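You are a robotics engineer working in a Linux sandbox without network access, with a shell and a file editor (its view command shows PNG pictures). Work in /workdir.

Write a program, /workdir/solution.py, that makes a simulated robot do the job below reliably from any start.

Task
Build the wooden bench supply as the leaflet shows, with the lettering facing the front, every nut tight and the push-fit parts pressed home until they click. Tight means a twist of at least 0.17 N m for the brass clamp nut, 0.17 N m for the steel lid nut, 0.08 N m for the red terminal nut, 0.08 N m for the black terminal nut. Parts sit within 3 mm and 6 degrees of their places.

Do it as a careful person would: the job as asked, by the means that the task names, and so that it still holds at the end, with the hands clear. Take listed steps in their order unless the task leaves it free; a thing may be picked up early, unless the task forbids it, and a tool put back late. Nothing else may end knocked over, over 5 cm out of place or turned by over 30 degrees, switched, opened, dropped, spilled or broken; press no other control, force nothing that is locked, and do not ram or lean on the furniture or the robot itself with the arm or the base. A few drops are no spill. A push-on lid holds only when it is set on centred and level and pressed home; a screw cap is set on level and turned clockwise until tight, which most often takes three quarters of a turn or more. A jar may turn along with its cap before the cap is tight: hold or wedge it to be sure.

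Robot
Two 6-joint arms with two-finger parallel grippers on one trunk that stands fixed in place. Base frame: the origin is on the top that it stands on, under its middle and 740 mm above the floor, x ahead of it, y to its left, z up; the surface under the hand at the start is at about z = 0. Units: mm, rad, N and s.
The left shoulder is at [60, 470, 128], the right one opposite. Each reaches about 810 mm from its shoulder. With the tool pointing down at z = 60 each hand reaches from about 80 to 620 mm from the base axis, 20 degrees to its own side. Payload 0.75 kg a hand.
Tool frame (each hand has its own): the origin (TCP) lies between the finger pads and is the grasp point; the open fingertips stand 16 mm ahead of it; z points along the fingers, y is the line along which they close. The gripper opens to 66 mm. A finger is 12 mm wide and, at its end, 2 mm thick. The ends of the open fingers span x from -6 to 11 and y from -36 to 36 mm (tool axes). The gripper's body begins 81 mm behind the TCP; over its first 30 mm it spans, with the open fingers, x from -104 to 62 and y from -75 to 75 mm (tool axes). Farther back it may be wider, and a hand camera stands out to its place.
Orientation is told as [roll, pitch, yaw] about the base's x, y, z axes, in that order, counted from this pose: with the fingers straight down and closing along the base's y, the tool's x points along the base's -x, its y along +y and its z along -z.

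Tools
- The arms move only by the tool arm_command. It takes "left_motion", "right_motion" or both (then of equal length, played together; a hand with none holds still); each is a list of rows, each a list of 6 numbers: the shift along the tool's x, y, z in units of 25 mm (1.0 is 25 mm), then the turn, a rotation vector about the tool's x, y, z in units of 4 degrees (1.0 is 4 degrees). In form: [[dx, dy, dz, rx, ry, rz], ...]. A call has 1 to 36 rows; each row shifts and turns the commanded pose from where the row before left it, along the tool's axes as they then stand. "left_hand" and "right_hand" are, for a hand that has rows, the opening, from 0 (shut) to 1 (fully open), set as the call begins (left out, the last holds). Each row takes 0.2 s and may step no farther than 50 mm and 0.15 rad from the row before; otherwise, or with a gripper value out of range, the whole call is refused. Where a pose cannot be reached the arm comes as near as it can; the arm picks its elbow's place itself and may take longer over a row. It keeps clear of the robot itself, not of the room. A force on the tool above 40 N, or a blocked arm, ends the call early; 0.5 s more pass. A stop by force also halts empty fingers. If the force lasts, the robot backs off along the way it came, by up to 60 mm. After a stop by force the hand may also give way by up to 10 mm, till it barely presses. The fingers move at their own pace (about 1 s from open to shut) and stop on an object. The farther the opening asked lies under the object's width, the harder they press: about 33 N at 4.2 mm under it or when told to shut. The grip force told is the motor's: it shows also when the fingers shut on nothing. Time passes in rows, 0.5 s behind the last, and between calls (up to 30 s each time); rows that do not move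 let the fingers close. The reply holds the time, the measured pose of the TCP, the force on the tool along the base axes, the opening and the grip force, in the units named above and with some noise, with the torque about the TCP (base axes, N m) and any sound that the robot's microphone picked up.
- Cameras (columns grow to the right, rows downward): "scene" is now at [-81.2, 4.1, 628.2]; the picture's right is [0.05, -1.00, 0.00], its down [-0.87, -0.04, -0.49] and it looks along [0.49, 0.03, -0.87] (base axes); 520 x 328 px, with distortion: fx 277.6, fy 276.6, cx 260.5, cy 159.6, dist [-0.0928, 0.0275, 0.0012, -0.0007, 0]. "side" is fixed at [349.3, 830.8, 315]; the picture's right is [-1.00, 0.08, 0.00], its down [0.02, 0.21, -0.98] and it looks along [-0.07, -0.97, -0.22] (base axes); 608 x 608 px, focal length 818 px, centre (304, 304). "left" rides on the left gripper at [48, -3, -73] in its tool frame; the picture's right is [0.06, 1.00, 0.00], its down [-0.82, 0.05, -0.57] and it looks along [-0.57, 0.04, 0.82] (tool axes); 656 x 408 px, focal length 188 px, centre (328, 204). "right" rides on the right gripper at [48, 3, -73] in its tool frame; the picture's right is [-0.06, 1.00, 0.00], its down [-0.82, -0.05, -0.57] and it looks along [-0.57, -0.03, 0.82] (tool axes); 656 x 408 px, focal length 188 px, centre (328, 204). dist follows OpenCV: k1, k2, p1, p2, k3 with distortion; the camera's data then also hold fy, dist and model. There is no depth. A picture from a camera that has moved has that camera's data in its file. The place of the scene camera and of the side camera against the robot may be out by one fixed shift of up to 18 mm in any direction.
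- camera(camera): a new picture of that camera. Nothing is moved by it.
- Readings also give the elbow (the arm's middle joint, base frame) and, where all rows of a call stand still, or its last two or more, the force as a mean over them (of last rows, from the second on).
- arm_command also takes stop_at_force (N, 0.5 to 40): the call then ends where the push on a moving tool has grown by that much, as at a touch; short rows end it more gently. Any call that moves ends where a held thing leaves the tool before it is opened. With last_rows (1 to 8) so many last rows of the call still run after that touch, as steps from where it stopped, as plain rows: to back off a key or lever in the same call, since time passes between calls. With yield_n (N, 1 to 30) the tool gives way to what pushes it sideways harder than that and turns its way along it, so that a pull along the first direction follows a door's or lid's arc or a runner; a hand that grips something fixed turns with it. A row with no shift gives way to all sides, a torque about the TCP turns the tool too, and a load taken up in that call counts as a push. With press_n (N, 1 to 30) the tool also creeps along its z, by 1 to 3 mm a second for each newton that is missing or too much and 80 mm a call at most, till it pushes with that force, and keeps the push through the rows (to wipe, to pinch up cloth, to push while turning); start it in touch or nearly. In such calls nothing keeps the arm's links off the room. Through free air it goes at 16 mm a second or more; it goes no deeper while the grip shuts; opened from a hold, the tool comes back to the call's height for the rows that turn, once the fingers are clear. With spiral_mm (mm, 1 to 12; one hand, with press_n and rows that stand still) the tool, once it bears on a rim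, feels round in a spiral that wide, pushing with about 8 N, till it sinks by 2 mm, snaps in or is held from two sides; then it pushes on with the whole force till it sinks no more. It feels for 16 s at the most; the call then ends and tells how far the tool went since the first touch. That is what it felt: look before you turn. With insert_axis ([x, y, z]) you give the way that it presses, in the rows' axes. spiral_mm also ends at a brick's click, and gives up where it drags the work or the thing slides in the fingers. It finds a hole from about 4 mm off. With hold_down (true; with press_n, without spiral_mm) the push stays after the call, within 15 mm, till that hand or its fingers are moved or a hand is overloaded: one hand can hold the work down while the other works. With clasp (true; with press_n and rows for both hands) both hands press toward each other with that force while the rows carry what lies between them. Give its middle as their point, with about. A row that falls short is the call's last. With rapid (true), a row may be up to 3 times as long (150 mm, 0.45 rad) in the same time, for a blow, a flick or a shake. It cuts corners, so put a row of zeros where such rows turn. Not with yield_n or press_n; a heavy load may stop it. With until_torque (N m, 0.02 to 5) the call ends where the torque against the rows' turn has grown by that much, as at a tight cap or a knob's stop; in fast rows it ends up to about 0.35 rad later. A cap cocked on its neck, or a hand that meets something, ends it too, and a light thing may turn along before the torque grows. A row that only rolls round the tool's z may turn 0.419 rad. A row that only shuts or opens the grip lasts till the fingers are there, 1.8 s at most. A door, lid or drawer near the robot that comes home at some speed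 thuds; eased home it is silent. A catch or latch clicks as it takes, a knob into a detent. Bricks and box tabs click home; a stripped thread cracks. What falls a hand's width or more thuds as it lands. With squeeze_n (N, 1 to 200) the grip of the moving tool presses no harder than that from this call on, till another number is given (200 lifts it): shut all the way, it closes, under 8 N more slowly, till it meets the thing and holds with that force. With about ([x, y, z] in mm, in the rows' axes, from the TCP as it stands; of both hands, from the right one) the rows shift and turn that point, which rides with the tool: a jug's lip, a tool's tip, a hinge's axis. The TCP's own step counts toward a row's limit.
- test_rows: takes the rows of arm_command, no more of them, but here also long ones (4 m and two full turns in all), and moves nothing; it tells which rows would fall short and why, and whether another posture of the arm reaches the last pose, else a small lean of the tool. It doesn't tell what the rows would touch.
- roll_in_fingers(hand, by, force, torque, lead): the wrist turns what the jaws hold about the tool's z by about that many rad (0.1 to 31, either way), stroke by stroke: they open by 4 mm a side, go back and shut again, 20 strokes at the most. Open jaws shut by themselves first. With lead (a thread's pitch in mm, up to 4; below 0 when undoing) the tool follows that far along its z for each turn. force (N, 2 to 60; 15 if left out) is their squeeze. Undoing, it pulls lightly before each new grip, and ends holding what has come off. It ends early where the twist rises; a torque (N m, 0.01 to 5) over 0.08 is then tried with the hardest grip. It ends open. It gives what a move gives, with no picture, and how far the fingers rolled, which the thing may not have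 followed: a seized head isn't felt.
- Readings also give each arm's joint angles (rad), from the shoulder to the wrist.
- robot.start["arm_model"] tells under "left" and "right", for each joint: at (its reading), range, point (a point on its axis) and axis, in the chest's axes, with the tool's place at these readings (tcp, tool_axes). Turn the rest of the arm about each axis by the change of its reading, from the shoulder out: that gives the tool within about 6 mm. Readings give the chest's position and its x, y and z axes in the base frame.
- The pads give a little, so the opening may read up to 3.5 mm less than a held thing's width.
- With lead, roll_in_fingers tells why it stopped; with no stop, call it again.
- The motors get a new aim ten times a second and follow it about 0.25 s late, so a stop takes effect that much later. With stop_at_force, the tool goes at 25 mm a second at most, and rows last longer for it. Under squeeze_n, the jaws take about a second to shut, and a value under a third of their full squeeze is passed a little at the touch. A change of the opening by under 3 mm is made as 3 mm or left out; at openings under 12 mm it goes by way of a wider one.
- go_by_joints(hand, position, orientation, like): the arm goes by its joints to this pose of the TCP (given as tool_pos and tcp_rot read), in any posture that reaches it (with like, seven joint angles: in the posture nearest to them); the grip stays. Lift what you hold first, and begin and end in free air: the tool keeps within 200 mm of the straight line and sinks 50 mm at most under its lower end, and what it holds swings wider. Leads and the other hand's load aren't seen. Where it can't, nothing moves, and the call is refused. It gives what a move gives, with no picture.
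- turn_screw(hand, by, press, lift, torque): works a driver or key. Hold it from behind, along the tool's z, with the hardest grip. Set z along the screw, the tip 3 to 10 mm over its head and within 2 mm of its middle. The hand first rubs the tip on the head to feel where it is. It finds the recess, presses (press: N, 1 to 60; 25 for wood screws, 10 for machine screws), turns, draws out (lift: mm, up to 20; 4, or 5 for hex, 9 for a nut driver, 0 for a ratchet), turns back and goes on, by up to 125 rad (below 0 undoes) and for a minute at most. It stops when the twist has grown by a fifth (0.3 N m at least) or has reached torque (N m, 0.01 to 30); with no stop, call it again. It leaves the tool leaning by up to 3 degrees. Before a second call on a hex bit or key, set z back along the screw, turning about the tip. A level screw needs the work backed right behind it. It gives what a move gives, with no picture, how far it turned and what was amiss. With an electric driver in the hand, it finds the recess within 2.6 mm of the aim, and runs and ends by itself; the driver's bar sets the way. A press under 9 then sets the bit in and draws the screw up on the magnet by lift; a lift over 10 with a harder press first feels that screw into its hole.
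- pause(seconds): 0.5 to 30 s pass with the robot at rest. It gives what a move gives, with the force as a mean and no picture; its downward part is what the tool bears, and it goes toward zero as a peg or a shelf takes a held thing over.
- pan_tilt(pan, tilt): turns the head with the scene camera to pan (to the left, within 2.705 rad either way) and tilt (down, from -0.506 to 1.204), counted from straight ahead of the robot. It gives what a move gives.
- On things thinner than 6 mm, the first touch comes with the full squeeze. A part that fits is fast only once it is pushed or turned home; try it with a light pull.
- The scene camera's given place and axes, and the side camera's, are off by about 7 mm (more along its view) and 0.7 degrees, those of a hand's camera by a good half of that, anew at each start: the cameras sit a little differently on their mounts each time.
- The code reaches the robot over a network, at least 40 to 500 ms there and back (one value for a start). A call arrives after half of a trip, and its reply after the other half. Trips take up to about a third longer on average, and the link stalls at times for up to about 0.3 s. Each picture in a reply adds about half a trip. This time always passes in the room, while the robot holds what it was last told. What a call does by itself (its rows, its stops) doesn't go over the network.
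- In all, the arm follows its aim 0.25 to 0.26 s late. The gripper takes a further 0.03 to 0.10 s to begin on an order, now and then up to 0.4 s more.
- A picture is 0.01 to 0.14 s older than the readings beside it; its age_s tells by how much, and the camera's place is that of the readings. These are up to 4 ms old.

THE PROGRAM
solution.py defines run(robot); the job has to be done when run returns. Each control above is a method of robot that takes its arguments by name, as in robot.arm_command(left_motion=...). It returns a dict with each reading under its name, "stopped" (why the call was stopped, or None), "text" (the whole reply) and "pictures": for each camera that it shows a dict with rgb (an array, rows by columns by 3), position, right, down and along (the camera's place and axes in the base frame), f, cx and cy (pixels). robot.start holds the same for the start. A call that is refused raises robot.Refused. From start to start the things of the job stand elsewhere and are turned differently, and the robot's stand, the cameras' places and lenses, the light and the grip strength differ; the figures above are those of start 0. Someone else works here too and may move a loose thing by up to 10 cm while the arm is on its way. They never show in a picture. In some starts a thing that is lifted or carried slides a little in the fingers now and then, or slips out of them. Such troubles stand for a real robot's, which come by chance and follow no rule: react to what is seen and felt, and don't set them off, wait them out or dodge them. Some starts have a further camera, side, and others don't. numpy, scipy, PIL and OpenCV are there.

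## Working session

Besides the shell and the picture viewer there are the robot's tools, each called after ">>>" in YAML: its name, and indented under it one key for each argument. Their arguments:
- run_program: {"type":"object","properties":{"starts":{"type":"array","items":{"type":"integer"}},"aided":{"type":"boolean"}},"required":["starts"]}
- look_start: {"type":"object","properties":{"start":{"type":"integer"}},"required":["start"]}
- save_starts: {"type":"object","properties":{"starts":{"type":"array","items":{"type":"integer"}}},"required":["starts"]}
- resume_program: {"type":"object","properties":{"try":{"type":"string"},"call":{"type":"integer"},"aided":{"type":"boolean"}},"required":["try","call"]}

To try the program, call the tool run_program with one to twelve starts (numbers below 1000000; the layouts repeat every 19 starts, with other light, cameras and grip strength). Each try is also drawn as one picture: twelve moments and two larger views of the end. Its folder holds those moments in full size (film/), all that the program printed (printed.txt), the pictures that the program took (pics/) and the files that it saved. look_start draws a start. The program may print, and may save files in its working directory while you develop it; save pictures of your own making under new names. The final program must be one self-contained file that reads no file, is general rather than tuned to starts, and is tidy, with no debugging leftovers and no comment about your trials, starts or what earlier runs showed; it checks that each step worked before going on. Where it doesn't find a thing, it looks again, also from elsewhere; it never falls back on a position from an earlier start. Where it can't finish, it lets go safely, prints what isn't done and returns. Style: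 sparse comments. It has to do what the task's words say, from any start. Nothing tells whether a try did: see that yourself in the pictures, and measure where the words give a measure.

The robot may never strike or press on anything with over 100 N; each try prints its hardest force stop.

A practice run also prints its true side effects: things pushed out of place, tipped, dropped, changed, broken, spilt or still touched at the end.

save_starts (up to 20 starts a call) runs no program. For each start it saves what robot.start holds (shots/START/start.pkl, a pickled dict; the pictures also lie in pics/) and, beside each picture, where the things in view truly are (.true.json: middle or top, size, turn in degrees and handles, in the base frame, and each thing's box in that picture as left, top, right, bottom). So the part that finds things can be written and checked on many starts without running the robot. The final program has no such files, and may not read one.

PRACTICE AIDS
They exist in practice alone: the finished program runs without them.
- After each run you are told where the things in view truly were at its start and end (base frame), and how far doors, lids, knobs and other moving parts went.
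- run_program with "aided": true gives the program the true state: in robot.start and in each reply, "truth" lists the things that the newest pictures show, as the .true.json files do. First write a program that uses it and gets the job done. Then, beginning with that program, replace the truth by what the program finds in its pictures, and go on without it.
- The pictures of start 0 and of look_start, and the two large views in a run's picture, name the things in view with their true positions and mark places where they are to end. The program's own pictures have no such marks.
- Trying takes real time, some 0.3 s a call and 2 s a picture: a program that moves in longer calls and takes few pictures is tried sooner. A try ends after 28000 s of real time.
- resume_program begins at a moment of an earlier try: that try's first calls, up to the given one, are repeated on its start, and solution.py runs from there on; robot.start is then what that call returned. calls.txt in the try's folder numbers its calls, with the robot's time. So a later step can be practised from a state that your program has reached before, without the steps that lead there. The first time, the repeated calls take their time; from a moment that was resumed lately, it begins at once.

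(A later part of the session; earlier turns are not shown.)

```bash
cd /workdir && cat src/k_plan.py src/e_models.py
```

```text
# ---------------------------------------------------------------- choosing grips

LEANS = (0, 7, -7, 14, -14, 21, -21, 28, -28, 35, -35, 42, -42)
SPARE, ROLL = 13, 2.8


class Grip:
    """A way to hold a part: the tool's pose in the part's frame, the width held, and a cost."""

    def __init__(self, point, axis, approach, width, cost, pad):
        R = np.c_[np.cross(axis, approach), axis, approach]
        self.point, self.width, self.cost = point, width, cost
        self.pose = frame(point - R @ (pad, 0, 12), R)
        self.opening = min(width + SPARE, 66)


def grips(part, pinches, down=-Z, leans=LEANS, pad=2.0):
    """Grips that come from the direction down, in the part's frame, leaning about their closing axis."""
    found = []
    for rank, (point, axes, width) in enumerate(pinches):
        for axis in (sign * a for a in axes for sign in SIDES if abs(a @ down) < 0.35):
            straight = unit(down - (down @ axis) * axis)
            found += [Grip(np.array(point, float), axis, rot(axis * a * DEG) @ straight, width,
                           0.7 * rank + 0.1 * abs(a) + 3 * abs(axis @ down), pad) for a in leans]
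    return found


def turning_grips(part, P, Q):
    """Grips that can lift a part from pose P and lay it down in pose Q."""
    far = tilt_of(P[2, :3], Q[2, :3]) > 45
    found = grips(part, [*part.pinches, *part.low, *part.spare], -unit(P[2, :3] + Q[2, :3]), LEANS[:5] if far else LEANS)
    return [g for g in found if max(abs(T[2, :3] @ g.pose[:3, 1]) for T in (P, Q)) < 0.3]


@functools.lru_cache(None)
def seat_grips(part):
    return grips(part, part.pinches, leans=(0,), pad=0.0) if part.way == 'screw' else grips(part, part.pinches, leans=LEANS[:-2])


def press_grips(part):
    """Poses of the nearly shut fingertips just over the top of a part."""
    (x, y, _), axes, width = part.pinches[0]
    x, y = (0, 0) if part.way == 'push' else (x, y)
    top = 100 - part.shape.cast(np.array([x, y + 1e-3, 100.0]), -Z[None])[0][0]
    return grips(part, [((x, y, top + 8), axes if width > 6 else [X], 5)], leans=LEANS[:7], pad=3.8)


def reach_cost(hand, T, rise=25, roll=0.0):
    """What it costs an arm to work at a pose and above it; infinite out of reach."""
    least = min(slack(hand, T), slack(hand, raised(T, rise)))
    return np.inf if least < 0 else 10 * max(0.15 - least, 0) + 0.2 * abs(joints(hand, T)[5] - roll)


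def cheapest(options, more):
    """The option of least cost among (cost, ...), where more(option) adds a slow part to the cost."""
    best, least = None, np.inf
    for option in sorted(options, key=lambda o: o[0]):
        if option[0] >= least:
            break
        cost = option[0] + more(*option[1:])
        if cost < least:
            best, least = option[1:], cost
    return least, best


def few(options, more, count):
    """For each arm, the first few of some (cost, arm, ...) whose slow cost is finite, with that cost added."""
    found = []
    for option in sorted(options, key=lambda o: o[0]):
        if option[0] < np.inf and sum(f[1] is option[1] for f in found) < count:
            found += [(option[0] + cost, *option[1:]) for cost in [more(*option[1:])] if cost < np.inf]
    return found


def backed(T, mm):
    return T @ shift(z=-mm)


class Planner:
    def __init__(self, world, arms):
        self.world, self.arms = world, arms

    def crowding(self, part, P, grip, opening):
        """The cost of coming down on a part at pose P with a grip; infinite if the hand would hit something."""
        obstacles, cost = self.world.placed(part), 0.0
        for rise in (0, 12, 30, 60):
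            T = raised(P @ grip.pose, rise)
            rooms = self.world.hand_rooms(T, opening, obstacles)
            if min(rooms.min(), self.world.hand_rooms(T, opening, [(part.shape, P)]).min()) < 0:
                return np.inf
            cost = max(cost, 0.06 * (np.maximum(6 - rooms, 0) ** 2).sum())
        return cost

    def pick_cost(self, part, grip, P=None):
        return self.crowding(part, part.pose if P is None else P, grip, grip.opening)

    def seating(self, arm, part, grip):
        """The cost of seating a part held with a grip, and the best turn."""
        roll = -ROLL * SIDE[arm.hand] * (part.way == 'screw')
        seats = {turn: raised(part.host.pose @ part.seat @ spin(Z, turn), part.drop) for turn in part.turns}
        options = [(reach_cost(arm.hand, S @ grip.pose, part.entry + 12, roll), turn) for turn, S in seats.items()]
        return cheapest(options, lambda turn: self.crowding(part, seats[turn], grip, grip.width + 9))

    def direct(self, part):
        """The best (arm, grip) that takes a part from where it stands straight to its seat."""
        if tilt_of(part.pose[:3, 2]) > 30:
            return np.inf, None
        options = [(grip.cost + reach_cost(arm.hand, part.pose @ grip.pose), arm, grip) for arm in self.arms for grip in seat_grips(part)]

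        def more(arm, grip):
            cost = self.seating(arm, part, grip)[0]
            return cost + self.pick_cost(part, grip) if cost < np.inf else cost
        return cheapest(options, more)

    def finals(self, part, count=4):
        """Some good (cost, arm, grip) for seating a part."""
        options = [(g.cost, arm, g) for arm in self.arms for g in seat_grips(part)]
        if part.turns is ANY_TURN:
            options = [o for o in options if abs(o[2].pose[1, 1]) > 0.999]
        return few(options, lambda arm, grip: self.seating(arm, part, grip)[0], count)

    def picks(self, part, P, among, count=4):
        """Some good (cost, arm, grip) for lifting a part from pose P."""
        options = [(g.cost + reach_cost(arm.hand, P @ g.pose), arm, g) for arm in self.arms for g in among]
        return few(options, lambda arm, grip: self.pick_cost(part, grip, P), count)

    def meeting(self, part, giver, given, taken):
        """The cost of passing a part from one grip to another, and the part's pose for it."""
        least = np.inf
        for (a, gap_a), (b, gap_b) in itertools.permutations(((given, given.opening), (taken, taken.opening))):
            body = [(s, a.pose) for s in (fingers(round(a.width)), gripper_body())]
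            for back, gap in ((0, b.width), (0, gap_b), (12, gap_b), (35, gap_b)):
                points, berth = hand_points(round(gap))
                points = apply(backed(b.pose, back), points)
                least = min(least, *((s.distance(apply(inv(T), points)) - 2 * berth + 0.8).min() for s, T in body))
        if least < 0.5:
            return np.inf, None
        taker, = [arm for arm in self.arms if arm is not giver]
        across, down = unit(given.pose[:3, 2] - taken.pose[:3, 2]), unit(given.pose[:3, 2] + taken.pose[:3, 2])
        level = np.c_[Y * SIDE[giver.hand], -Z, -X * SIDE[giver.hand]] @ np.c_[across, down, np.cross(across, down)].T
        poses = [shift(x, 0, 215) @ spin(Z, a) @ spin(Y, b) @ frame(R=level) for x in (170, 240) for a in (0, -25, 25) for b in (0, -25, 25)]
        costs = [reach_cost(giver.hand, H @ given.pose) + reach_cost(taker.hand, H @ taken.pose) for H in poses]
        return min(costs) + 0.3 * max(5 - least, 0) ** 2, poses[np.argmin(costs)]

    def handover(self, part):
        """The best (giver, its grip, the taker's grip, meeting pose)."""
        finals = self.finals(part, 8)
        picks = self.picks(part, part.pose, grips(part, part.low, -part.pose[2, :3]), 14)
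        options = [(a + b, giver, given, taken) for a, giver, given in picks for b, taker, taken in finals if taker is not giver]
        cost, best = cheapest(options, lambda *option: self.meeting(part, *option)[0])
        return cost, best and (*best, self.meeting(part, *best)[1])

    def spots(self, part):
        """Places on the table with room around a part."""
        grid = np.mgrid[90:430:20, -420:421:20, 10:11].reshape(3, -1).T.astype(float)
        room = np.min([shape.distance(apply(inv(T), grid), 150.0) for shape, T in self.world.placed(part)], 0) - part.shape.radius
        room = np.minimum(room, 45) - 0.2 * np.maximum(norm(grid[:, None] - [shoulder(h) for h in SIDE], axis=2).min(1) - 480, 0)
        found = []
        for k in np.argsort(-room + 0.03 * np.abs(grid[:, 1])):
            if room[k] > 14 and len(found) < 24 and all(norm(grid[k] - p) > 45 for _, p in found):
                found.append((0.08 * (45 - room[k]), grid[k]))
        return [(cost, shift(*p[:2])) for cost, p in found]

    def staging(self, part, rest, then=None):
        """The best (arm, grip, pose) for laying a part down in a rest, where one of some (cost, arm, grip) can take it next."""
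        picks, options = self.picks(part, part.pose, turning_grips(part, part.pose, rest)), []
        for (cost, spot), yaw in itertools.product(self.spots(part) if picks else (), range(0, 360, 30)):
            Q = spot @ spin(Z, yaw) @ rest
            steps = [min(((c + reach_cost(arm.hand, Q @ g.pose), arm, g) for c, arm, g in among), key=lambda o: o[0])
                     for among in (picks, then) if among]
            options.append((cost + sum(step[0] for step in steps), *steps[0][1:], Q, steps[-1][2]))
        cost, best = cheapest(options, lambda arm, grip, Q, after: sum(self.pick_cost(part, g, Q) for g in (grip, after)))
        return cost, best and best[:3]

    def aside(self, part):
        return self.staging(part, part.grounded(part.nearest_rest(part.pose)))

    def closer(self, part):
        """The best (arm, grip, pose) that leaves a part easier to take for its seat."""
        rests = [part.grounded(part.nearest_rest(part.pose)), *part.rests]
        rests = [R for R in rests if tilt_of(R[2, :3], part.pose[2, :3]) < 105]
        for rest in sorted(rests, key=lambda R: tilt_of(R[:3, 2]) // 60 + tilt_of(R[2, :3], part.pose[2, :3]) / 200):
            if tilt_of(rest[:3, 2]) < 30:
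                then = self.finals(part)
            elif part.low:
                takers = {taker for _, taker, _ in self.finals(part, 1)}
                then = [(g.cost, arm, g) for arm in self.arms if takers - {arm} for g in grips(part, part.low, -rest[2, :3], (0, 21, -21))]
            else:
                better = min((R for R in part.rests if tilt_of(R[2, :3], rest[2, :3]) < 105), key=lambda R: tilt_of(R[:3, 2]))
                then = [(g.cost, arm, g) for arm in self.arms for g in turning_grips(part, rest, better)]
            cost, best = self.staging(part, rest, sorted(then, key=lambda o: o[0])[:8])
            if best:
                return cost, best
        return np.inf, None

    def strain(self, C):
        """How far the seats still to be reached lie beyond the arms' easy reach, with the case at pose C."""
        total = 0.0
        for part in self.world.parts:
            if part.way == 'screw' and not part.done:
                seat = C @ (np.eye(4) if part.host is self.world.case else part.host.seat) @ part.seat
                wrist = seat[:3, 3] + Z * (HAND + part.entry + 35)
                total += max(min(norm(wrist - shoulder(hand)) for hand in SIDE) - 578, 0)
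        return total

    def case_move(self):
        """(arm, grip, pose) for sliding the case within reach, or None if that gains nothing."""
        case = self.world.case
        if self.strain(case.pose) < 8:
            return None
        loose = [(t.shape, t.pose) for t in self.world.things if t.local is not None and t.parent is None and t is not case]
        rim = case.shape.skin(6.0)
        rim = np.r_[rim, rim[rim[:, 2] < 5] * (1, 1, 0) + Z * 8][(np.abs(np.r_[rim, rim[rim[:, 2] < 5]][:, :2]) > (74, 84)).any(1)]
        steps = [np.array([x, y, 0, 0, 0, a * DEG]) for x in range(-42, 15, 7) for y in range(-42, 43, 7) for a in (0, -8, 8, -16, 16)]
        options = [(self.strain(nudge(case.pose, d)) + 0.05 * norm(d[:3]) + 8 * abs(d[5]), d) for d in steps if norm(d[:3]) < 45]

        def room(T):
            return min(shape.distance(apply(inv(P) @ T, rim)).min() for shape, P in loose)

        needed = min(room(case.pose) - 0.5, 7)
        cost, best = cheapest(options, lambda d: 0 if all(room(nudge(case.pose, d * k)) > needed for k in (1, 0.66, 0.33)) else np.inf)
        if cost > self.strain(case.pose) - 3:
            return None
        goal = nudge(case.pose, best[0])
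        picks = [(c + reach_cost(arm.hand, goal @ g.pose), arm, g) for c, arm, g in self.picks(case, case.pose, grips(case, case.pinches))]
        cost, best = cheapest(picks, lambda arm, grip: self.pick_cost(case, grip, goal))
        return best and (*best, goal)
# ---------------------------------------------------------------- the kit, in mm and rgb

LOOKS = []


def material(*looks, spread=1.0):
    """A material by its colours from shade to glare; a single colour stands for a matt one."""
    looks = np.float32(looks)
    LOOKS.append((looks if len(looks) > 1 else looks * np.float32([[0.45], [1], [1.45]]), spread))
    return len(LOOKS) - 1


MAT_COLOUR = (120, 150, 130)
MAT, PINE = material(MAT_COLOUR, spread=0.5), material((182, 136, 90))
FOAM, CREAM = material((70, 71, 76), spread=0.65), material((190, 180, 152))
WOOD = material((24, 15, 9), (55, 34, 21), (150, 103, 70), (232, 144, 100), (165, 128, 108), (76, 62, 46))
BLACK = material((14, 15, 14), (48, 48, 49), (86, 86, 86), spread=0.8)
WHITE = material((78, 80, 78), (205, 202, 197), (255, 255, 255), spread=0.7)
STEEL = material((90, 102, 97), (58, 70, 65), (60, 61, 65), (112, 112, 118), (191, 190, 197), (255, 255, 255), spread=0.65)
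BRASS = material((62, 58, 24), (165, 128, 55), (218, 172, 75), (255, 222, 105), (255, 255, 160), (255, 255, 255), (208, 216, 150),
                 (180, 168, 85))
COPPER = material((50, 30, 11), (111, 62, 32), (165, 93, 50), (238, 156, 96))
RED = material((65, 20, 17), (185, 50, 45), (250, 66, 60), (250, 105, 98))
BLUE = material((18, 35, 66), (38, 66, 124), (59, 101, 196), (95, 132, 235))
NAVY = material((18, 23, 40), (38, 43, 70), (52, 57, 96), (95, 102, 135))
GREEN = material((12, 34, 22), (22, 66, 42), (44, 116, 77), (82, 152, 112), (130, 195, 158), (54, 88, 66), (20, 36, 26))
HOLE = material((14, 9, 5), (45, 38, 26), (100, 88, 72))
DISPLAY = material((38, 20, 22), (70, 42, 43), (130, 68, 66))
SIDES = (-1, 1)


@functools.lru_cache(None)
def fingers(gap):
    knee = rectangle(-18.0, 17.2, 4.7, 23.2)
    one = [prism(knee, -29, 16.5, BLACK, rectangle(-1.3, 8.9, 0, 0.9)),
           prism(rectangle(-27.2, 17, 7.3, 27), -54, -29, BLACK, knee),
           rod(15.5, -51.5, 13, -27.5, -6, BLACK, weight=0).moved(spin(X, 90)),
           box(-21, 20.5, 6, 27, -79, -54, BLACK, weight=0)]
    one = [s.moved(shift(y=gap / 2)) for s in one]
    return Shape(one + [s.moved(np.diag([1.0, -1, 1, 1])) for s in one], matt=True)


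@functools.lru_cache(None)
def gripper_body():
    s = [box(x, x + 11, -78, 78, -105, -79, BLACK) for x in range(-22, 22, 11)]
    s += [box(x, x + 14, -21, 21, -100, -72, BLACK) for x in range(22, 64, 14)]
    s += [box(x, x + 11, -35, 35, -140, -100, BLACK) for x in range(-110, 22, 11)]
    return Shape(s + [box(-25, 25, -30, 30, -215, -140, BLACK)])


def post(x, y, r, z0, z1, colour=STEEL, tip=1.0):
    return [rod(x, y, r, z0, z1 - 3 * tip, colour, n=12), rod(x, y, r, z1 - 3 * tip, z1, colour, top=r - tip, n=12)]


def case_solids():
    s = [box(-75, 75, -85, 85, 4, 12, WOOD), box(-60, 60, -70, 70, 0, 4, BLACK, weight=0), rod(0, 42, 27, 12, 13, BLACK, n=32),
         rod(0, 42, 7, 13, 30, WHITE), rod(0, 42, 2.6, 30, 57, STEEL, n=12)]
    for k in SIDES:
        s += [box(70 * k, 75 * k, -85, 85, 12, 72, WOOD), box(66 * k, 70 * k, -77.2, 77.2, 12, 72, WOOD),
              rod(54 * k, 62, 3.6, 12, 70.5, BRASS, n=12), *post(54 * k, 62, 2.5, 70.5, 92.3)]
        s += [box(66 * k, 70 * k, 80.8 * j, 85 * j, 12, 72, WOOD) for j in SIDES]
        s += [rod(46 * k, y, 3.5, 12, 21, WHITE, n=12) for y in (-24, -48)] + [rod(46 * k, 12 * k - 36, 1.6, 21, 27, STEEL, n=8, weight=0)]
    return s


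def lid_solids():
    s, x = [], -75
    for x0, x1, half in ((-58.1, -13.2, 13.1), (-2.1, 18.15, 6.1), (37.2, 50.5, 9.5)):
        s += [box(x, x0, -85, 85, -4, 0, WOOD), box(x0, x1, -85, -12 - half, -4, 0, WOOD), box(x0, x1, half - 12, 85, -4, 0, WOOD)]
        x = x1
    s += [box(x, 75, -85, 85, -4, 0, WOOD), box(-29.5, 29.5, 28.75, 40.25, 17, 27, PINE)]
    for k in SIDES:
        s += [decal(circle(54 * k, 62, 2.7, 12), 0, HOLE), box(20.4 * k, 29.5 * k, 29.5, 39.5, 0, 17, PINE)]
    for x, colour in ((-48, RED), (-8, BLACK)):
        s += [rod(x, -58, 8.7, 0, 3.8, colour), rod(x, -58, 2.3, -7, 13.5, BRASS, n=12)]
    return s + [rod(44, -58, 5, 0, 2, STEEL, n=12), rod(44, -58, 2.5, 2, 13.5, STEEL, n=12)]


def board_solids():
    a = np.linspace(-36, 36, 5) * DEG
    s = [box(-52, 52, -21, 21, -1.6, 0, GREEN), box(-4.8, 4.8, -18.7, -3.3, 0, 14, BLUE), box(-4.7, 4.7, 5.3, 16.8, 0, 4.9, BLACK),
         decal(np.r_[[(-22, 0)], np.c_[-22 - 15.3 * np.cos(a), 15.3 * np.sin(a)]], 0, WHITE)]
    s += [decal(circle(46 * k, 12 * k, 2.1, 10), 0, HOLE, weight=0.5) for k in SIDES]
    return s + [decal(circle(x, 0, 1, 8), 0, HOLE, 2, weight=0.5) for x in (-27, -17, 11, 37)]


def sink_solids():
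    s = [box(-16, 16, -4, 0, 0, 30, STEEL), box(-5, 5, -8.5, -4, 3, 17, BLACK, weight=0.3)]
    s += [box(7.6 * k - 0.8, 7.6 * k + 0.8, 0, 8.7, 0, 30, STEEL) for k in range(-2, 3)]
    return s + [rod(13 * k, 0, 0.8, -5, 0, STEEL, n=8) for k in SIDES]


def capacitor_solids():
    s = [rod(0, 0, 11, 0, 30, NAVY, n=24), decal(circle(0, 0, 8.6), 30, STEEL), box(-11.1, -10, -3, 3, 3.5, 29.5, WHITE)]
    return s + [rod(5 * k, 0, 0.8, -5, 0, STEEL, n=8) for k in SIDES]


def plug_solids(cap, body, colour):
    """A part that clicks into the lid; cap and body are half width, half depth and height."""
    (a, b, high), (c, d, low) = cap, body
    return [box(-a, a, -b, b, 0, high, colour), box(-c, c, -d, d, 1.2 - low, 0, BLACK),
            prism(rectangle(1.2 - c, c - 1.2, 1.2 - d, d - 1.2), -low, 1.2 - low, BLACK, rectangle(-c, c, -d, d))]


def switch_solids():
    rocker = np.array(rectangle(-6, 6, -9, 9))
    return plug_solids((8, 11, 7.8), (6.3, 9.5, 12), RED) + [Solid(np.c_[rocker, [7] * 4], np.c_[rocker, (8.2, 8.2, 12, 12)], RED)]


def voltmeter_solids():
    return plug_solids((24.3, 14.9, 8.7), (22.2, 13, 14), BLACK) + [
        decal(rectangle(-21, 21, -10, 10), 8.7, DISPLAY, weight=0.3), decal(rectangle(-21.1, 21.1, -14.1, -11.05), 8.7, WHITE)]


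def nut_solids(r, foot, height, colour):
    return [rod(0, 0, 0.55 * r, 0, foot, colour, weight=0), rod(0, 0, r, foot, height, colour), decal(circle(0, 0, 2.65, 12), height, HOLE)]


def transformer_solids():
    return [rod(0, 0, 25, 0, 3.3, COPPER, top=28.3, n=28), rod(0, 0, 28.3, 3.3, 25.9, COPPER, n=28),
            rod(0, 0, 28.3, 25.9, 30, COPPER, top=24.7, n=28), decal(circle(0, 0, 10.3), 30, HOLE, weight=0.7)]


def disc_solids():
    return [rod(0, 0, 21.6, 0, 2.2, STEEL, n=28), rod(0, 0, 9.6, 2.2, 4, STEEL, weight=0.5), decal(circle(0, 0, 3.1, 12), 4, HOLE)]


def rack_solids():
    s = [box(-57.3, 57.3, -179, 60, 0, 6, PINE), box(-57, 2, -238, -179, 0, 6, PINE), box(-47.7, 47.7, -146.6, -122.7, 6, 16, FOAM),
         rod(-28, -209, 10, 6, 16, PINE, weight=0)]
    for k in SIDES:
        s += [box(27 * k, 36 * k, -76.6, -43, 6, 18, PINE)] + [box(-42.5, 42.5, y + 1.7 * k, y + 9 * k, 6, 22, PINE) for y in (0, 45)]
    return s


def stand_solids():
    """The robot's own camera post and arm bases."""
    mast = Solid(np.c_[circle(0, 0, 24), [110] * 20], np.c_[circle(-170, 0, 24), [620] * 20], BLACK)
    return [mast, rod(0, 0, 50, 0, 45, BLACK), rod(0, 0, 36, 45, 110, BLACK),
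            *(rod(60, 470 * k, r, 0, z, BLACK) for k in SIDES for r, z in ((108, 14), (75, 170)))]
```

```bash
cd /workdir && cat xdev.py xskill.py ed.py show.py rd.py; cat src/f_find.py src/d_view.py
```

```text
np.set_printoptions(precision=1,suppress=True,linewidth=200)
import pickle,os,re,time
NAMES={'transformer':'ring transformer','disc':'steel clamp disc','brass nut':'brass clamp nut','board':'green regulator board','heat sink':'finned heat sink','capacitor':'blue smoothing capacitor','back panel':'black back panel','front panel':'cream front panel','lid':'plywood supply lid','lid nut':'steel lid nut','voltmeter':'black panel voltmeter','outlet':'blue charging outlet','switch':'red rocker switch','knob':'white voltage knob','case':'plywood supply case'}
def pack(v,tag):
    return dict(tag=tag,h=v.arm.hand,png=cv2.imencode('.png',v.rgb)[1],gains=np.ones(3),pose=v.pose,tool=v.tool,gap=v.gap,f=v.f,centre=v.centre)
def g6(A,B): return gap6(A,B)*[1,1,1,1/DEG,1/DEG,1/DEG]
class Spy:
    def __init__(s,robot,n=0): s.r,s.n,s.start,s.Refused,s.truth,s.log=robot,n,robot.start,robot.Refused,robot.start.get('truth',[]),open('log.txt','w');s.rec=open('rec.pkl','wb')
    def __getattr__(s,k):
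        def f(**a):
            s.n+=1;r=getattr(s.r,k)(**a)
            if k!='camera': pickle.dump((s.n,k,a,{x:y for x,y in r.items() if x not in('pictures','truth','text')}),s.rec);s.rec.flush()
            if r.get('truth'):
                s.truth=r['truth']
                for t in s.truth:
                    if 'case' in t['name']:
                        c=np.r_[t['centre'][:2],t['yaw']]
                        if 'c' in vars(s) and abs(c-s.c).max()>1.5: print('   ! case moved',c-s.c,'by call',s.n)
                        if 'c' not in vars(s) or abs(c-s.c).max()>1.5: s.c=c
            if k!='camera': s.log.write(f"#{s.n} {k} { {x:(len(y) if x.endswith('motion') else y) for x,y in a.items()} }\n{r['text']}\n");s.log.flush()
            return r
        return f
def extra(r): return ' | '.join(l for l in r['text'].split('\n') if not re.match(r'(time_s|left[_ ]|right[_ ]|chest|head pan)',l))
def note(*a):
    with open('notes.txt','a') as f: print(*a,file=f)
SHOTS=[0]
def shot(name,views,items,size=330):
    ims=[]
    for view in views:
        uvs=[view.project(apply(T,Outline(view,s,T,(),1.5).points)) for s,T in items]
        u=uvs[0] if len(uvs[0]) else np.array([[0,0],view.size]);c=(u.min(0)+u.max(0))/2;r=max((u.max(0)-u.min(0)).max()/2+14,30);k=size/2/r
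        im=cv2.warpAffine(np.clip(view.rgb[...,::-1],0,255).astype(np.uint8),np.array([[-k,0,size/2+c[0]*k],[0,-k,size/2+c[1]*k]]),(size,size),flags=cv2.INTER_CUBIC)
        for j,uv in enumerate(uvs):
            for p in np.rint((c-uv)*k+size/2).astype(int):
                if 0<=p.min() and p.max()<size: im[p[1],p[0]]=[(0,255,255),(255,0,255),(255,255,0)][j%3]
        for col,w in(((0,0,0),3),((255,255,255),1)): cv2.putText(im,name,(3,14),0,.45,col,w)
        ims.append(im)
    SHOTS[0]+=1;os.makedirs('o',exist_ok=True);cv2.imwrite(f'o/{SHOTS[0]:03d}_{name.split()[0]}.png',np.hstack(ims))
def save(job,tag):
    ids={id(t):k for k,t in enumerate(job.world.things+job.arms)}
    pickle.dump(dict(n=job.link.robot.n,arms=[{k:v for k,v in vars(a).items() if k not in('link','held','hold')} for a in job.arms],held=[ids.get(id(a.held)) for a in job.arms],holds=[a.hold and vars(a.hold) for a in job.arms],
        things=[(ids.get(id(t.parent)),{k:v for k,v in vars(t).items() if k in('local','done','turn','fast','last_seen')}) for t in job.world.things],elbow=dict(ELBOW_OUT),
        leaflet=[(s.low,s.high) for t in job.world.things if t.name=='leaflet' for s in t.shape.solids]),open(f'ck_{tag}.pkl','wb'));note('ck',tag,job.link.robot.n)
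def load_job(job,d):
    if d['leaflet']: job.world.add_fixture('leaflet',[Solid(a,b,WHITE) for a,b in d['leaflet']])
    allt=job.world.things+job.arms;ELBOW_OUT.update(d['elbow'])
    for a,v,h,g in zip(job.arms,d['arms'],d['held'],d['holds']):
        vars(a).update(v);a.held=None if h is None else allt[h]
        if g: a.hold=Grip.__new__(Grip);vars(a.hold).update(g)
    for t,(p,v) in zip(job.world.things,d['things']): vars(t).update(v);t.parent=None if p is None else allt[p]
    return job
def restore(robot,path):
    d=pickle.load(open(path,'rb'));spy=Spy(robot,d['n']);spy.start=dict(robot.start,pictures={h:spy.camera(camera=h)['pictures'][h] for h in SIDE})
    if 'left_tool_pos' not in spy.start: spy.start=dict(spy.pause(seconds=.5),pictures=spy.start['pictures'])
    return load_job(Job(spy),d)
def tpose(t): return shift(*t['centre'][:2])@spin(Z,t['yaw'])
def from_truth(job,tr):
    W=job.world;tr=list(tr)
    for p in W.parts:
        t=next((t for t in tr if t['name']==NAMES.get(p.name)),None)
        if t is None: continue
        tr.remove(t);T=tpose(t)@shift(z=t['foot_top_z'][0])
        p.pose=T@{'board':shift(z=1.6),'lid':shift(z=7),'voltmeter':shift(z=14),'heat sink':shift(z=9)@spin(X,103)@shift(z=-12.5),'capacitor':shift(0,12.5,11)@spin(X,90),
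          'switch':shift(z=7.7)@spin(Y,-82),'outlet':shift(0,-2,7.8)@spin(X,79)}.get(p.name,np.eye(4))
        if p.name=='front panel': W.rack.pose=tpose(t)
    for p in W.parts:
        if p.name in('heat sink','capacitor','switch','outlet') and p.local is not None:
            T=p.nearest_rest(p.pose);p.pose=raised(T,min(W.support(p,T),6))
def true_in_case(job,name):
    r=job.link.robot;r.camera(camera='scene');c=[t for t in r.truth if t['name']==NAMES['case']][0]
    return [(apply(inv(tpose(c)),t['centre']).round(1).tolist(),'yaw',round(wrap(t['yaw']-c['yaw'])),'tilt',t['tilt'],t['foot_top_z']) for t in r.truth if t['name']==NAMES[name]],c['centre'][:2],c['yaw']
def part(job,name,k=0): return [p for p in job.world.parts if p.name==name][k]
import traceback
def hook(cls,name,after,before=lambda *a,**k:None):
    f=getattr(cls,name)
    def g(*a,**k):
        b=before(*a,**k);r=f(*a,**k);after(r,b,*a,**k);return r
    setattr(cls,name,g)
JOB=[None]
def N(): return '#%d'%JOB[0].link.robot.n
def perr(p): return g6(np.eye(4),inv(p.seated)@p.pose)
def keep(name,V,**more):
    os.makedirs('k',exist_ok=True);W=JOB[0].world
    pickle.dump(dict(views=[pack(v,name) for v in V],poses=[None if t.local is None else t.pose for t in W.things],held=[isinstance(t.parent,Arm) for t in W.things],truth=JOB[0].link.robot.truth,**more),open(f'k/{JOB[0].link.robot.n:04d}_{name.replace(" ","_")}.pkl','wb'))
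def _m(ok,P0,job,p,V,*a,**k):
    s=Finder(job.world,V).judge(p,p.pose)[0];shot(f'{p.name} pick {s:.2f} {N()}',V,[(p.shape,p.pose)]);note(N(),f' measure {p.name} {ok} {s:.2f}',g6(P0,p.pose));keep('measure '+p.name,V,before=P0)
hook(Hands,'measure',_m,lambda job,p,*a,**k:p.pose)
def _t(F,P0,job,p,V,*a,**k): shot(p.name+' host %.2f '%F.score+N(),V,[(p.shape,p.pose)]);note(N(),f'   track {p.name} {F.score:.2f}',g6(P0,p.pose))
hook(Hands,'track',_t,lambda job,p,*a,**k:p.pose)
def _h(F,L,job,arm,v): p=arm.held;shot(p.name+' held %.2f '%F.score+N(),[v],[(p.shape,v.tool@p.local)]);note(N(),f'   hold {F.score:.2f}',g6(L,p.local),arm.get('finger_gap'));keep('hold '+p.name,[v],before=L,local=p.local)
hook(Hands,'check_hold',_h,lambda job,arm,v:arm.held.local)
def _c(e,n,arm,*a,**k):
    if arm.held: note(N(),f'  close_in({arm.link.robot.n-n})',perr(arm.held) if hasattr(arm.held,'seat') else '')
hook(Arm,'close_in',_c,lambda arm,*a,**k:arm.link.robot.n)
hook(Arm,'dip',lambda r,b,arm,mm,*a,**k:(mm>0.5 or not k) and note(N(),'     dip %.1f'%mm,*a,perr(arm.held)[:3] if arm.held else arm.pose[:3,3],arm.get('ft_force').round(),extra(arm.link.reply)))
hook(Assembly,'observe',lambda r,b,job,arm,*a,**k:note('     seen',perr(arm.held)))
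hook(Arm,'roll',lambda r,b,arm,to,*a,**k:arm.held and note(N(),'     roll %.2f lag %.3f tw %.2f'%(arm.rolled,SIDE[arm.hand]*arm.aim[5]-arm.rolled,arm.twist),perr(arm.held)[:3],arm.get('ft_force').round(),arm.get('finger_gap'),extra(arm.link.reply)[:70]))
def truths(p): return [t for t in JOB[0].link.robot.truth if t['name']==NAMES.get(p.name)]
hook(Assembly,'nut_height',lambda r,b,job,arm,p:note(N(),'   nut at %.1f'%r,[t['foot_top_z'] for t in truths(p)]))
def _i(F,b,job,arm,p): shot(p.name+' inspect %.2f '%F.score+N(),[o.view for o in F.outlines] or [arm.look()],[(p.shape,p.pose)]);note(N(),'  inspect %.2f'%F.score,perr(p));keep('inspect '+p.name,[o.view for o in F.outlines])
hook(Assembly,'inspect',_i)
def _f(r,b,job,p,arm,g): note(N(),'fetch',p.name,arm.hand,r,'lean %.0f'%tilt_of(arm.pose[:3,2],-Z),g6(inv(g.pose),p.local) if r else '')
hook(Hands,'fetch',_f)
for _n in('put_down','hand_over','find','press','slide_case','lower','present'): hook(Job,_n,lambda r,b,job,*a,_n=_n,**k:note(N(),_n,'done'))
def _s(r,b,arm,*a,**k):
    e=extra(arm.link.reply)
    if e and 'torque grew' not in e and not e.startswith(('right joints','left joints')): note(N(),'      !',e[:200])
hook(Arm,'send',_s)
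hook(Assembly,'insert',lambda *a:None,lambda job,arm:save(job,'held%d'%job.world.parts.index(arm.held)))
def verdict(job,p):
    "true misfit of a part, in the case's frame"
    r=job.link.robot;c=[t for t in r.truth if t['name']==NAMES['case']];U=truths(p)
    if not c or not U: return ''
    C=tpose(c[0]);S=inv(job.world.case.pose)@p.seated;k=apply(S,p.shape.corners);m=(k.min(0)+k.max(0))/2
    t=min(U,key=lambda t:norm(apply(inv(C),t['centre'])-m));d=apply(inv(C),t['centre'])-m
    return 'true %.0f %.0f %.0f yaw %s tilt %s'%(*d,'-' if p.turns is ANY_TURN else round(wrap(t['yaw']-c[0]['yaw'])),t['tilt'])
def _d(r,t0,job,p): print(N(),p.name,'fast'*p.fast,verdict(job,p),'cpu %.0f'%(time.process_time()-t0));note('==',p.name,verdict(job,p));save(job,'done%d'%job.world.parts.index(p))
hook(Job,'install',_d,lambda job,p:time.process_time())
def begin(robot):
    if os.path.exists('/workdir/resume.txt'):
        JOB[0]=restore(robot,open('/workdir/resume.txt').read().strip());return JOB[0]
    job=JOB[0]=Job(Spy(robot));job.prepare();print('missing',[p.name for p in job.world.parts if p.local is None],ELBOW_OUT);save(job,'prep');job.slide_case();return job
def sub(path, old, new, count=1):
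    path='/workdir/src/'+[f for f in __import__('os').listdir('/workdir/src') if f.startswith(path)][0]
    s=open(path).read(); assert old in s,(path,old); open(path,'w').write(s.replace(old,new,count))
def between(path, a, b, new):
    path='/workdir/src/'+[f for f in __import__('os').listdir('/workdir/src') if f.startswith(path)][0]
    s=open(path).read(); i=s.index(a); j=len(s) if b is None else s.index(b,i+1); open(path,'w').write(s[:i]+new+s[j:])
import sys,glob,cv2,numpy as np
# show.py run pattern... : overlays of a run side by side
run=sorted(glob.glob('/workdir/runs/*'+sys.argv[1]))[-1];size=260
fs=sorted({f for p in sys.argv[2:] or [''] for f in glob.glob(f'{run}/o/*{p}*')})
t=[]
for f in fs:
    im=cv2.imread(f);h=im.shape[0];t+=[cv2.resize(im[:,k:k+h],(size,size),interpolation=cv2.INTER_AREA) for k in range(0,im.shape[1],h)]
n=min(6,len(t));t+=[t[0]*0]*(-len(t)%n)
cv2.imwrite('/workdir/v/a.png',np.vstack([np.hstack(t[k:k+n]) for k in range(0,len(t),n)]));print(len(fs))
import sys,glob,pickle,numpy as np
# rd.py run hand from to
run=sorted(glob.glob('/workdir/runs/*'+sys.argv[1]))[-1];h=sys.argv[2];a,b=map(int,sys.argv[3:5]);f=open(run+'/rec.pkl','rb')
np.set_printoptions(precision=1,suppress=True,linewidth=200)
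while 1:
    try: n,k,arg,r=pickle.load(f)
    except EOFError: break
    if a<=n<=b: print(n,'%.0f'%r['time_s'],{x[:7]:(len(y) if x.endswith('motion') else round(y,2)) for x,y in arg.items()},np.array(r[h+'_tool_pos']),'F',np.array(r[h+'_ft_force']),'M',np.array(r[h+'_wrist_torque'])*100,'gap',r[h+'_finger_gap'],r[h+'_grip_force'],(r['stopped'] or '')[:60])
# ---------------------------------------------------------------- searching from above

AREA = (-30, 700, -560, 560)


class Mosaic:
    """Views blended into one picture of a level plane; rows run along x, columns along y."""

    def __init__(self, views, level, area=AREA, step=2.0):
        self.corner, self.step = np.array([area[0], area[2]], float), step
        x, y = np.mgrid[area[0]:area[1]:step, area[2]:area[3]:step]
        points = np.dstack([x, y, np.full_like(x, level)]).astype(np.float32)
        total, weights = np.zeros_like(points), np.full(x.shape, 1e-12, np.float32)
        for view in views:
            q = (points - view.pose[:3, 3].astype(np.float32)) @ view.pose[:3, :3].astype(np.float32)
            uv = view.pixels(q)
            height = view.pose[2, 3] - level
            weight = (height ** 2 / (q ** 2).sum(-1)) ** 8 * (200 / height) ** 4 * view.sees(uv)
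            total += view.sample(uv) * weight[..., None]
            weights += weight
        self.rgb, self.seen = total / weights[..., None], weights > 1e-7
        self.maps = {}

    def like(self, colour):
        if colour not in self.maps:
            self.maps[colour] = np.where(self.seen, likeness(self.rgb, colour), 0.3).astype(np.float32)
        return self.maps[colour]

    def shows(self, colour):
        """Where a material may be, which is never where the mat is."""
        return (1 - 0.9 * self.like(MAT)) * (0.7 * self.like(colour) + 0.3 * (1 - self.like(PINE)))

    def search(self, shape, rest, yaws, count=3):
        """The best (score, pose) for a shape that lies in the pose rest, shifted and turned."""
        n = int(shape.radius / self.step) + 5
        grid = np.mgrid[-n:n + 1, -n:n + 1].reshape(2, -1).T * self.step
        best, turn = np.full(self.seen.shape, -np.inf, np.float32), np.zeros(self.seen.shape)
        shown = {colour: self.shows(colour) for colour in np.unique(shape.colour)}
        for yaw in yaws:
            T = inv(spin(Z, yaw) @ rest)
            face = shape.cast(apply(T, (0, 0, 3000)), np.c_[grid, np.full(len(grid), -3000)] @ T[:3, :3].T)[1]
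            face = face.reshape(2 * n + 1, -1)
            inside = face >= 0
            rim = cv2.dilate(inside.astype(np.uint8), np.ones((7, 7))) > cv2.dilate(inside.astype(np.uint8), np.ones((3, 3)))
            score, total = 0.0, 0.0
            for colour in np.unique(shape.colour[face[inside]]):
                mask = inside & (shape.colour[face] == colour)
                share = mask.sum() / inside.sum()
                kernel = mask / mask.sum() * share ** 0.5 - rim / rim.sum() * share ** 0.5 * 0.7
                score = score + cv2.filter2D(shown[colour], -1, kernel.astype(np.float32))
                total += share ** 0.5
            turn[score / total > best] = yaw
            best = np.maximum(best, score / total)
        found = []
        for _ in range(count):
            i, j = np.unravel_index(best.argmax(), best.shape)
            found.append((float(best[i, j]), shift(*(self.corner + self.step * np.array([i, j]))) @ spin(Z, turn[i, j]) @ rest))
            cv2.circle(best, (int(j), int(i)), int(max(0.6 * shape.radius, 16) / self.step), -np.inf, -1)
        return found


def white_balance(views):
    """Channel gains that give the mat its usual colour."""
    mosaic = Mosaic(views, 0, step=6.0)
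    rgb = mosaic.rgb[mosaic.seen]
    green = (rgb[:, 1] > 1.05 * rgb[:, 0]) & (rgb[:, 1] > 0.97 * rgb[:, 2]) & (rgb.min(1) > 50)
    return np.float32(MAT_COLOUR / np.median(rgb[green], 0) if green.sum() > 50 else (1, 1, 1))


def nearest_views(views, point, radius, count):
    """The closest views that show all around a point."""
    around = point + radius * np.array([0 * X, X, -X, Y, -Y])
    cost = [norm(v.pose[:3, 3] - point) * (3 - 2 * v.sees(v.project(around)).mean()) if v.sees(v.project(point)) else np.inf
            for v in views]
    return [views[k] for k in np.argsort(cost)[:count] if cost[k] < np.inf]


def colour_match(views, shape, T, others):
    """How much better a shape explains the colours within its outline than their background does, and those around it."""
    inside, around = [np.zeros((0, 2))], []
    for view in views:
        uv = view.project(apply(T, shape.corners))
        low, high = np.clip([uv.min(0), uv.max(0)], 0, view.size)
        step = max(np.sqrt(np.prod(high - low) / 400), 0.5)
        grid = np.stack(np.meshgrid(*(np.arange(a - 3 - 4 * step, b + 3 + 4 * step, step) for a, b in zip(low, high))), -1)
        uv = grid.reshape(-1, 2)
        depth, colour, _, _ = cast_all(view, [(shape, T)], uv)
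        beyond, behind, _, _ = cast_all(view, others, uv)
        away = step * cv2.distanceTransform(np.uint8(colour < 0).reshape(grid.shape[:2]), cv2.DIST_L2, 3).ravel()
        seen, visible = view.sample(uv), view.sees(uv)
        background = likeness(seen, np.maximum(behind, MAT))
        inside.append(np.c_[likeness(seen, colour) - 0.5 * background, colour][visible & (depth < beyond)])
        own = np.max([likeness(seen, c) for c in np.unique(shape.colour)], 0)
        around += list(np.maximum(background, 1 - own)[visible & (away > 1.5) & (away < 3 + 4 * step)])
    gain, colour = np.vstack(inside).T
    if len(gain) < 20 or not around:
        return 0.0, 0.0
    return np.average(gain, weights=np.bincount(colour.astype(int))[colour.astype(int)] ** -0.4), np.mean(around)


def leaflet_solids(mosaic):
    """A wedge that holds the leaning leaflet, from the white sheet at the far side of the mat."""
    white = np.uint8(mosaic.like(WHITE) > np.maximum(mosaic.like(MAT), 0.4))
    white[:int((440 - mosaic.corner[0]) / mosaic.step)] = 0
    white = cv2.morphologyEx(cv2.morphologyEx(white, cv2.MORPH_CLOSE, np.ones((5, 5))), cv2.MORPH_OPEN, np.ones((9, 9)))
    _, label, stats, _ = cv2.connectedComponentsWithStats(white)
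    wide = np.flatnonzero(stats[1:, cv2.CC_STAT_WIDTH] * mosaic.step > 200) + 1
    points = np.argwhere(np.isin(label, wide)) * mosaic.step + mosaic.corner
    points = points[np.abs(points[:, 1]) < 480]
    x = points[:, 0].min(initial=720)
    y0, y1 = np.percentile(points[points[:, 0] < x + 30, 1], (0, 100)) if len(points) else (-200, 200)
    return [prism(rectangle(x, x + 200, y0, y1), 0, 300, WHITE, rectangle(x + 150, x + 200, y0, y1))]


def wall_distance(views):
    """How far to the right the mat ends at the wall."""
    mosaic = Mosaic(views, 0, (240, 520, -800, -540), 4.0)
    ends = np.flatnonzero(np.percentile(mosaic.like(MAT), 80, axis=0) < 0.4)
    return 800 - mosaic.step * ends.max(initial=0)
# ---------------------------------------------------------------- pictures and pose fitting

class View:
    """A picture with its pinhole camera; pose takes camera axes to the world."""

    def __init__(self, picture, gains=(1, 1, 1)):
        rgb = np.ascontiguousarray(picture['rgb'])
        self.f, self.centre = float(picture['f']), np.array([picture['cx'], picture['cy']], float) - 0.5
        if np.any(picture.get('dist', 0)):
            K = np.array([[self.f, 0, self.centre[0]], [0, picture.get('fy', self.f), self.centre[1]], [0, 0, 1]])
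            square = K.copy()
            square[1, 1] = self.f
            rgb = cv2.undistort(rgb, K, np.array(picture['dist'], float), None, square)
        self.rgb = rgb
        self.balance(gains)
        u, _, vt = np.linalg.svd(np.c_[picture['right'], picture['down'], picture['along']])
        self.pose = frame(picture['position'], u @ vt)
        self.size = np.array(rgb.shape[1::-1])
        self.blind = np.zeros(rgb.shape[:2], np.uint8)

    def balance(self, gains):
        """Scales the channels, but leaves white what is burnt out."""
        levels = np.arange(256)
        curves = [np.clip(np.maximum(levels * gain, 255 - 4 * (255 - levels)), 0, 255) for gain in gains]
        self.rgb = cv2.LUT(self.rgb, np.dstack(curves).round().astype(np.uint8))

    def pixels(self, points):
        """Pixels of points given in camera axes."""
        return points[..., :2] / np.maximum(points[..., 2:], 1e-3) * self.f + self.centre

    def project(self, points):
        return self.pixels(apply(inv(self.pose), points))

    def rays(self, uv):
        uv = np.asarray(uv, float)
        return np.concatenate([(uv - self.centre) / self.f, np.ones_like(uv[..., :1])], -1)

    def on_level(self, uv, z=0.0):
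        d = self.rays(uv) @ self.pose[:3, :3].T
        return self.pose[:3, 3] + d * (z - self.pose[2, 3]) / np.minimum(d[..., 2:], -1e-3)

    def sample(self, uv):
        grid = np.float32(uv).reshape(len(uv), -1, 2)
        out = cv2.remap(self.rgb, grid, None, cv2.INTER_LINEAR, borderMode=cv2.BORDER_REPLICATE)
        return np.float32(out).reshape(*uv.shape[:-1], 3)

    def hide(self, things):
        coarse = np.mgrid[2:self.size[1]:4, 2:self.size[0]:4][::-1]
        hit = cast_all(self, things, coarse.reshape(2, -1).T)[3].reshape(coarse.shape[1:]) >= 0
        hit = cv2.dilate(hit.astype(np.uint8), np.ones((3, 3)))
        self.blind = cv2.resize(hit, self.blind.shape[::-1], interpolation=cv2.INTER_NEAREST)

    def sees(self, uv):
        inside = np.all((uv > 1) & (uv < self.size - 2), -1)
        ij = np.clip(np.rint(uv), 0, self.size - 1).astype(int)
        return inside & (self.blind[ij[..., 1], ij[..., 0]] == 0)


@functools.lru_cache(None)
def colour_table():
    """For each material and colour, 0..1: how near the colour is to the material's range of looks."""
    seen = (np.mgrid[:64, :64, :64].reshape(3, -1).T * 4 + 1.5).astype(np.float32)
    table = []
    for looks, spread in LOOKS:
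        least = np.inf
        for a, b in zip(looks, looks[1:]):
            off = seen - a - np.clip((seen - a) @ (b - a) / ((b - a) @ (b - a)), 0, 1)[:, None] * (b - a)
            least = np.minimum(least, off.var(1) * 3 + 0.6 * off.mean(1) ** 2)
        table.append(1 / (1 + (least / (spread * (9 + 0.065 * norm(seen, axis=1))) ** 2) ** 2))
    return np.float32(table)


def likeness(seen, material):
    return colour_table()[material, (seen / 4).astype(int) @ (64 * 64, 64, 1)]


def cast_all(view, things, uv):
    """Depth, colour, normal and index of the nearest of some (shape, pose) at each pixel."""
    n = len(uv)
    depth, colour, normal, which = np.full(n, np.inf), np.full(n, -1), np.zeros((n, 3)), np.full(n, -1)
    rays = view.rays(uv)
    for k, (shape, T) in enumerate(things):
        C = inv(T) @ view.pose
        d, face = shape.cast(C[:3, 3], rays @ C[:3, :3].T)
        hit = d < depth
        depth[hit], which[hit] = d[hit], k
        colour[hit], normal[hit] = shape.colour[face[hit]], shape.normal[face[hit]] @ T[:3, :3].T
    return depth, colour, normal, which


class Outline:
    """Points along those edges of a shape that a view should show, with the colours beside them."""

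    def __init__(self, view, shape, T, others=(), spacing=2.5):
        self.view, self.strict = view, 0.8 * shape.matt
        C = inv(view.pose) @ T
        facing = (shape.normal @ inv(C)[:3, 3] > shape.offset)[shape.faces]
        ends = apply(C, shape.ends)
        edge = np.flatnonzero(np.where(shape.smooth, facing.sum(1) == 1, facing.any(1)) & (ends[..., 2].max(1) > 15))
        length = norm(ends[edge, 1] - ends[edge, 0], axis=1) * view.f / np.maximum(ends[edge, :, 2].mean(1), 50)
        reach = np.cumsum(length)
        at = np.arange(spacing / 2, reach[-1] if len(reach) else 0, spacing)
        k = np.searchsorted(reach, at)
        self.edge, self.part = edge[k], (1 - (reach[k] - at) / length[k])[:, None]
        self.points = self.on(shape)
        q = apply(C, self.points)
        uv = view.pixels(q)
        tangent = view.pixels(q + 1e-3 * (ends[self.edge, 1] - ends[self.edge, 0])) - uv
        self.across = tangent[:, ::-1] * (1, -1) / (norm(tangent, axis=1)[:, None] + 1e-12)
        keep = view.sees(uv) & (q[:, 2] > 15)
        self.select(keep)
        uv, z = uv[keep], q[keep, 2]
        sides = cast_all(view, [(shape, T), *others], np.r_[uv - 0.06 * self.across, uv + 0.06 * self.across])
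        depth, colour, normal, which = (v.reshape(2, len(uv), *v.shape[1:]) for v in sides)
        flush = (normal[0] * normal[1]).sum(1) > 0.8
        same = colour[0] == colour[1]
        joined = depth.max(0) < z + 1.0
        self.colours, self.known = colour.T, np.isfinite(depth).T
        self.weight = shape.edge_weight[self.edge] * np.where(same & self.known.all(1), 0.6, 1.0)
        hidden = same & self.known.all(1) if shape.matt else flush & same & joined
        self.select((depth.min(0) > z - 0.8) & (which == 0).any(0) & ~hidden)

    def on(self, shape):
        return shape.ends[self.edge, 0] * (1 - self.part) + shape.ends[self.edge, 1] * self.part

    def select(self, keep):
        for name, value in list(vars(self).items()):
            if isinstance(value, np.ndarray):
                setattr(self, name, value[keep])

    def scan(self, T, span):
        """How much each place across each edge, within span pixels, looks like that edge."""
        view = self.view
        self.uv = view.project(apply(T, self.points))
        s = np.arange(-2 * span - 4, 2 * span + 5) / 2
        line = self.uv[:, None] + s[:, None] * self.across[:, None]
        along = (self.across[:, ::-1] * (1, -1))[:, None]
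        seen = (view.sample(line - along) + view.sample(line) + view.sample(line + along)) / 3
        step = norm(seen[:, 4:-2] - seen[:, 2:-4], axis=2)
        before, after = seen[:, :-6], seen[:, 6:]
        fits = 1.0
        for k, (own, other) in enumerate(((before, after), (after, before))):
            colour, known = self.colours[:, k, None], self.known[:, k, None]
            fits = fits * np.where(known, 0.15 + 0.85 * likeness(own, colour), 1.0)
            crossed = known & (self.colours[:, :1] != self.colours[:, 1:])
            fits = fits * np.where(crossed, 1 - 0.4 * np.clip(likeness(other, colour) - likeness(own, colour), 0, 1), 1)
            fits = fits * np.where(crossed, 1 - self.strict * likeness(other, colour), 1)
        a, b, c = step[:, :-2], step[:, 1:-1], step[:, 2:]
        peak = (b >= a) & (b > c) & view.sees(line[:, 4:-4])
        self.offsets = s[4:-4] + 0.25 * (a - c) / np.minimum(a - 2 * b + c, -1e-6) * peak
        b = b / (seen[:, 4:-4].mean(2) + 25)
        self.match = peak * fits[:, 1:-1] * b ** 2 / (b ** 2 + 0.09 ** 2) * (0.6 + 0.4 * b / ((b * peak).max(1)[:, None] + 1e-6))

    def pull(self, T, sigma):
        """Each point's distance to its likeliest edge, a weight, and the distance's change with the pose."""
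        view = self.view
        world = apply(T, self.points)
        q = apply(inv(view.pose), world)
        moved = ((view.pixels(q) - self.uv) * self.across).sum(1)
        off = self.offsets - moved[:, None]
        vote = self.match * np.exp(-0.5 * (off / sigma) ** 2)
        total = vote.sum(1)
        slope = np.c_[self.across, -(self.across * q[:, :2]).sum(1) / q[:, 2]] * (view.f / q[:, 2:])
        slope = slope @ view.pose[:3, :3].T
        self.support = vote.max(1)
        return (vote * off).sum(1) / (total + 1e-9), self.weight * total / (total + 0.15), \
            np.c_[slope, np.cross(world - T[:3, 3], slope)]


def belief(mm, degrees, axes=np.eye(3)):
    """A pose's precision matrix, from its spreads along and about some axes."""
    A = np.kron(np.eye(2), axes[:3, :3])
    return A @ np.diag(1 / np.r_[np.broadcast_to(mm, 3), np.broadcast_to(degrees, 3) * DEG] ** 2.0) @ A.T


class Fit:
    """The pose at which a shape's edges best match one or more views."""

    def __init__(self, shape, views, guess, prior, others=(), spans=(6, 3, 2), anchor=None, spacing=2.5):
        anchor = guess if anchor is None else anchor
        T, self.precision, self.score, self.count = guess, prior, 0.0, 0
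        for span in spans:
            outlines = [Outline(v, shape, T, others, spacing) for v in views]
            self.outlines = outlines = [o for o in outlines if len(o.points) > 3]
            if not outlines:
                break
            for o in outlines:
                o.scan(T, span)
            for sigma in np.geomspace(0.5 * span, max(0.2 * span, 0.5), 6):
                off, weight, J = (np.concatenate(v) for v in zip(*(o.pull(T, sigma) for o in outlines)))
                weight = weight / (1.0 + 0.3 * sigma ** 2)
                self.precision = J.T @ (J * weight[:, None]) + prior
                T = nudge(T, np.linalg.solve(self.precision, J.T @ (off * weight) + prior @ gap6(T, anchor)))
        for o in self.outlines:
            o.pull(T, 0.7)
            self.count += o.weight.sum()
            self.score += o.support @ o.weight
        self.score /= max(self.count, 10)
        self.pose = T
```

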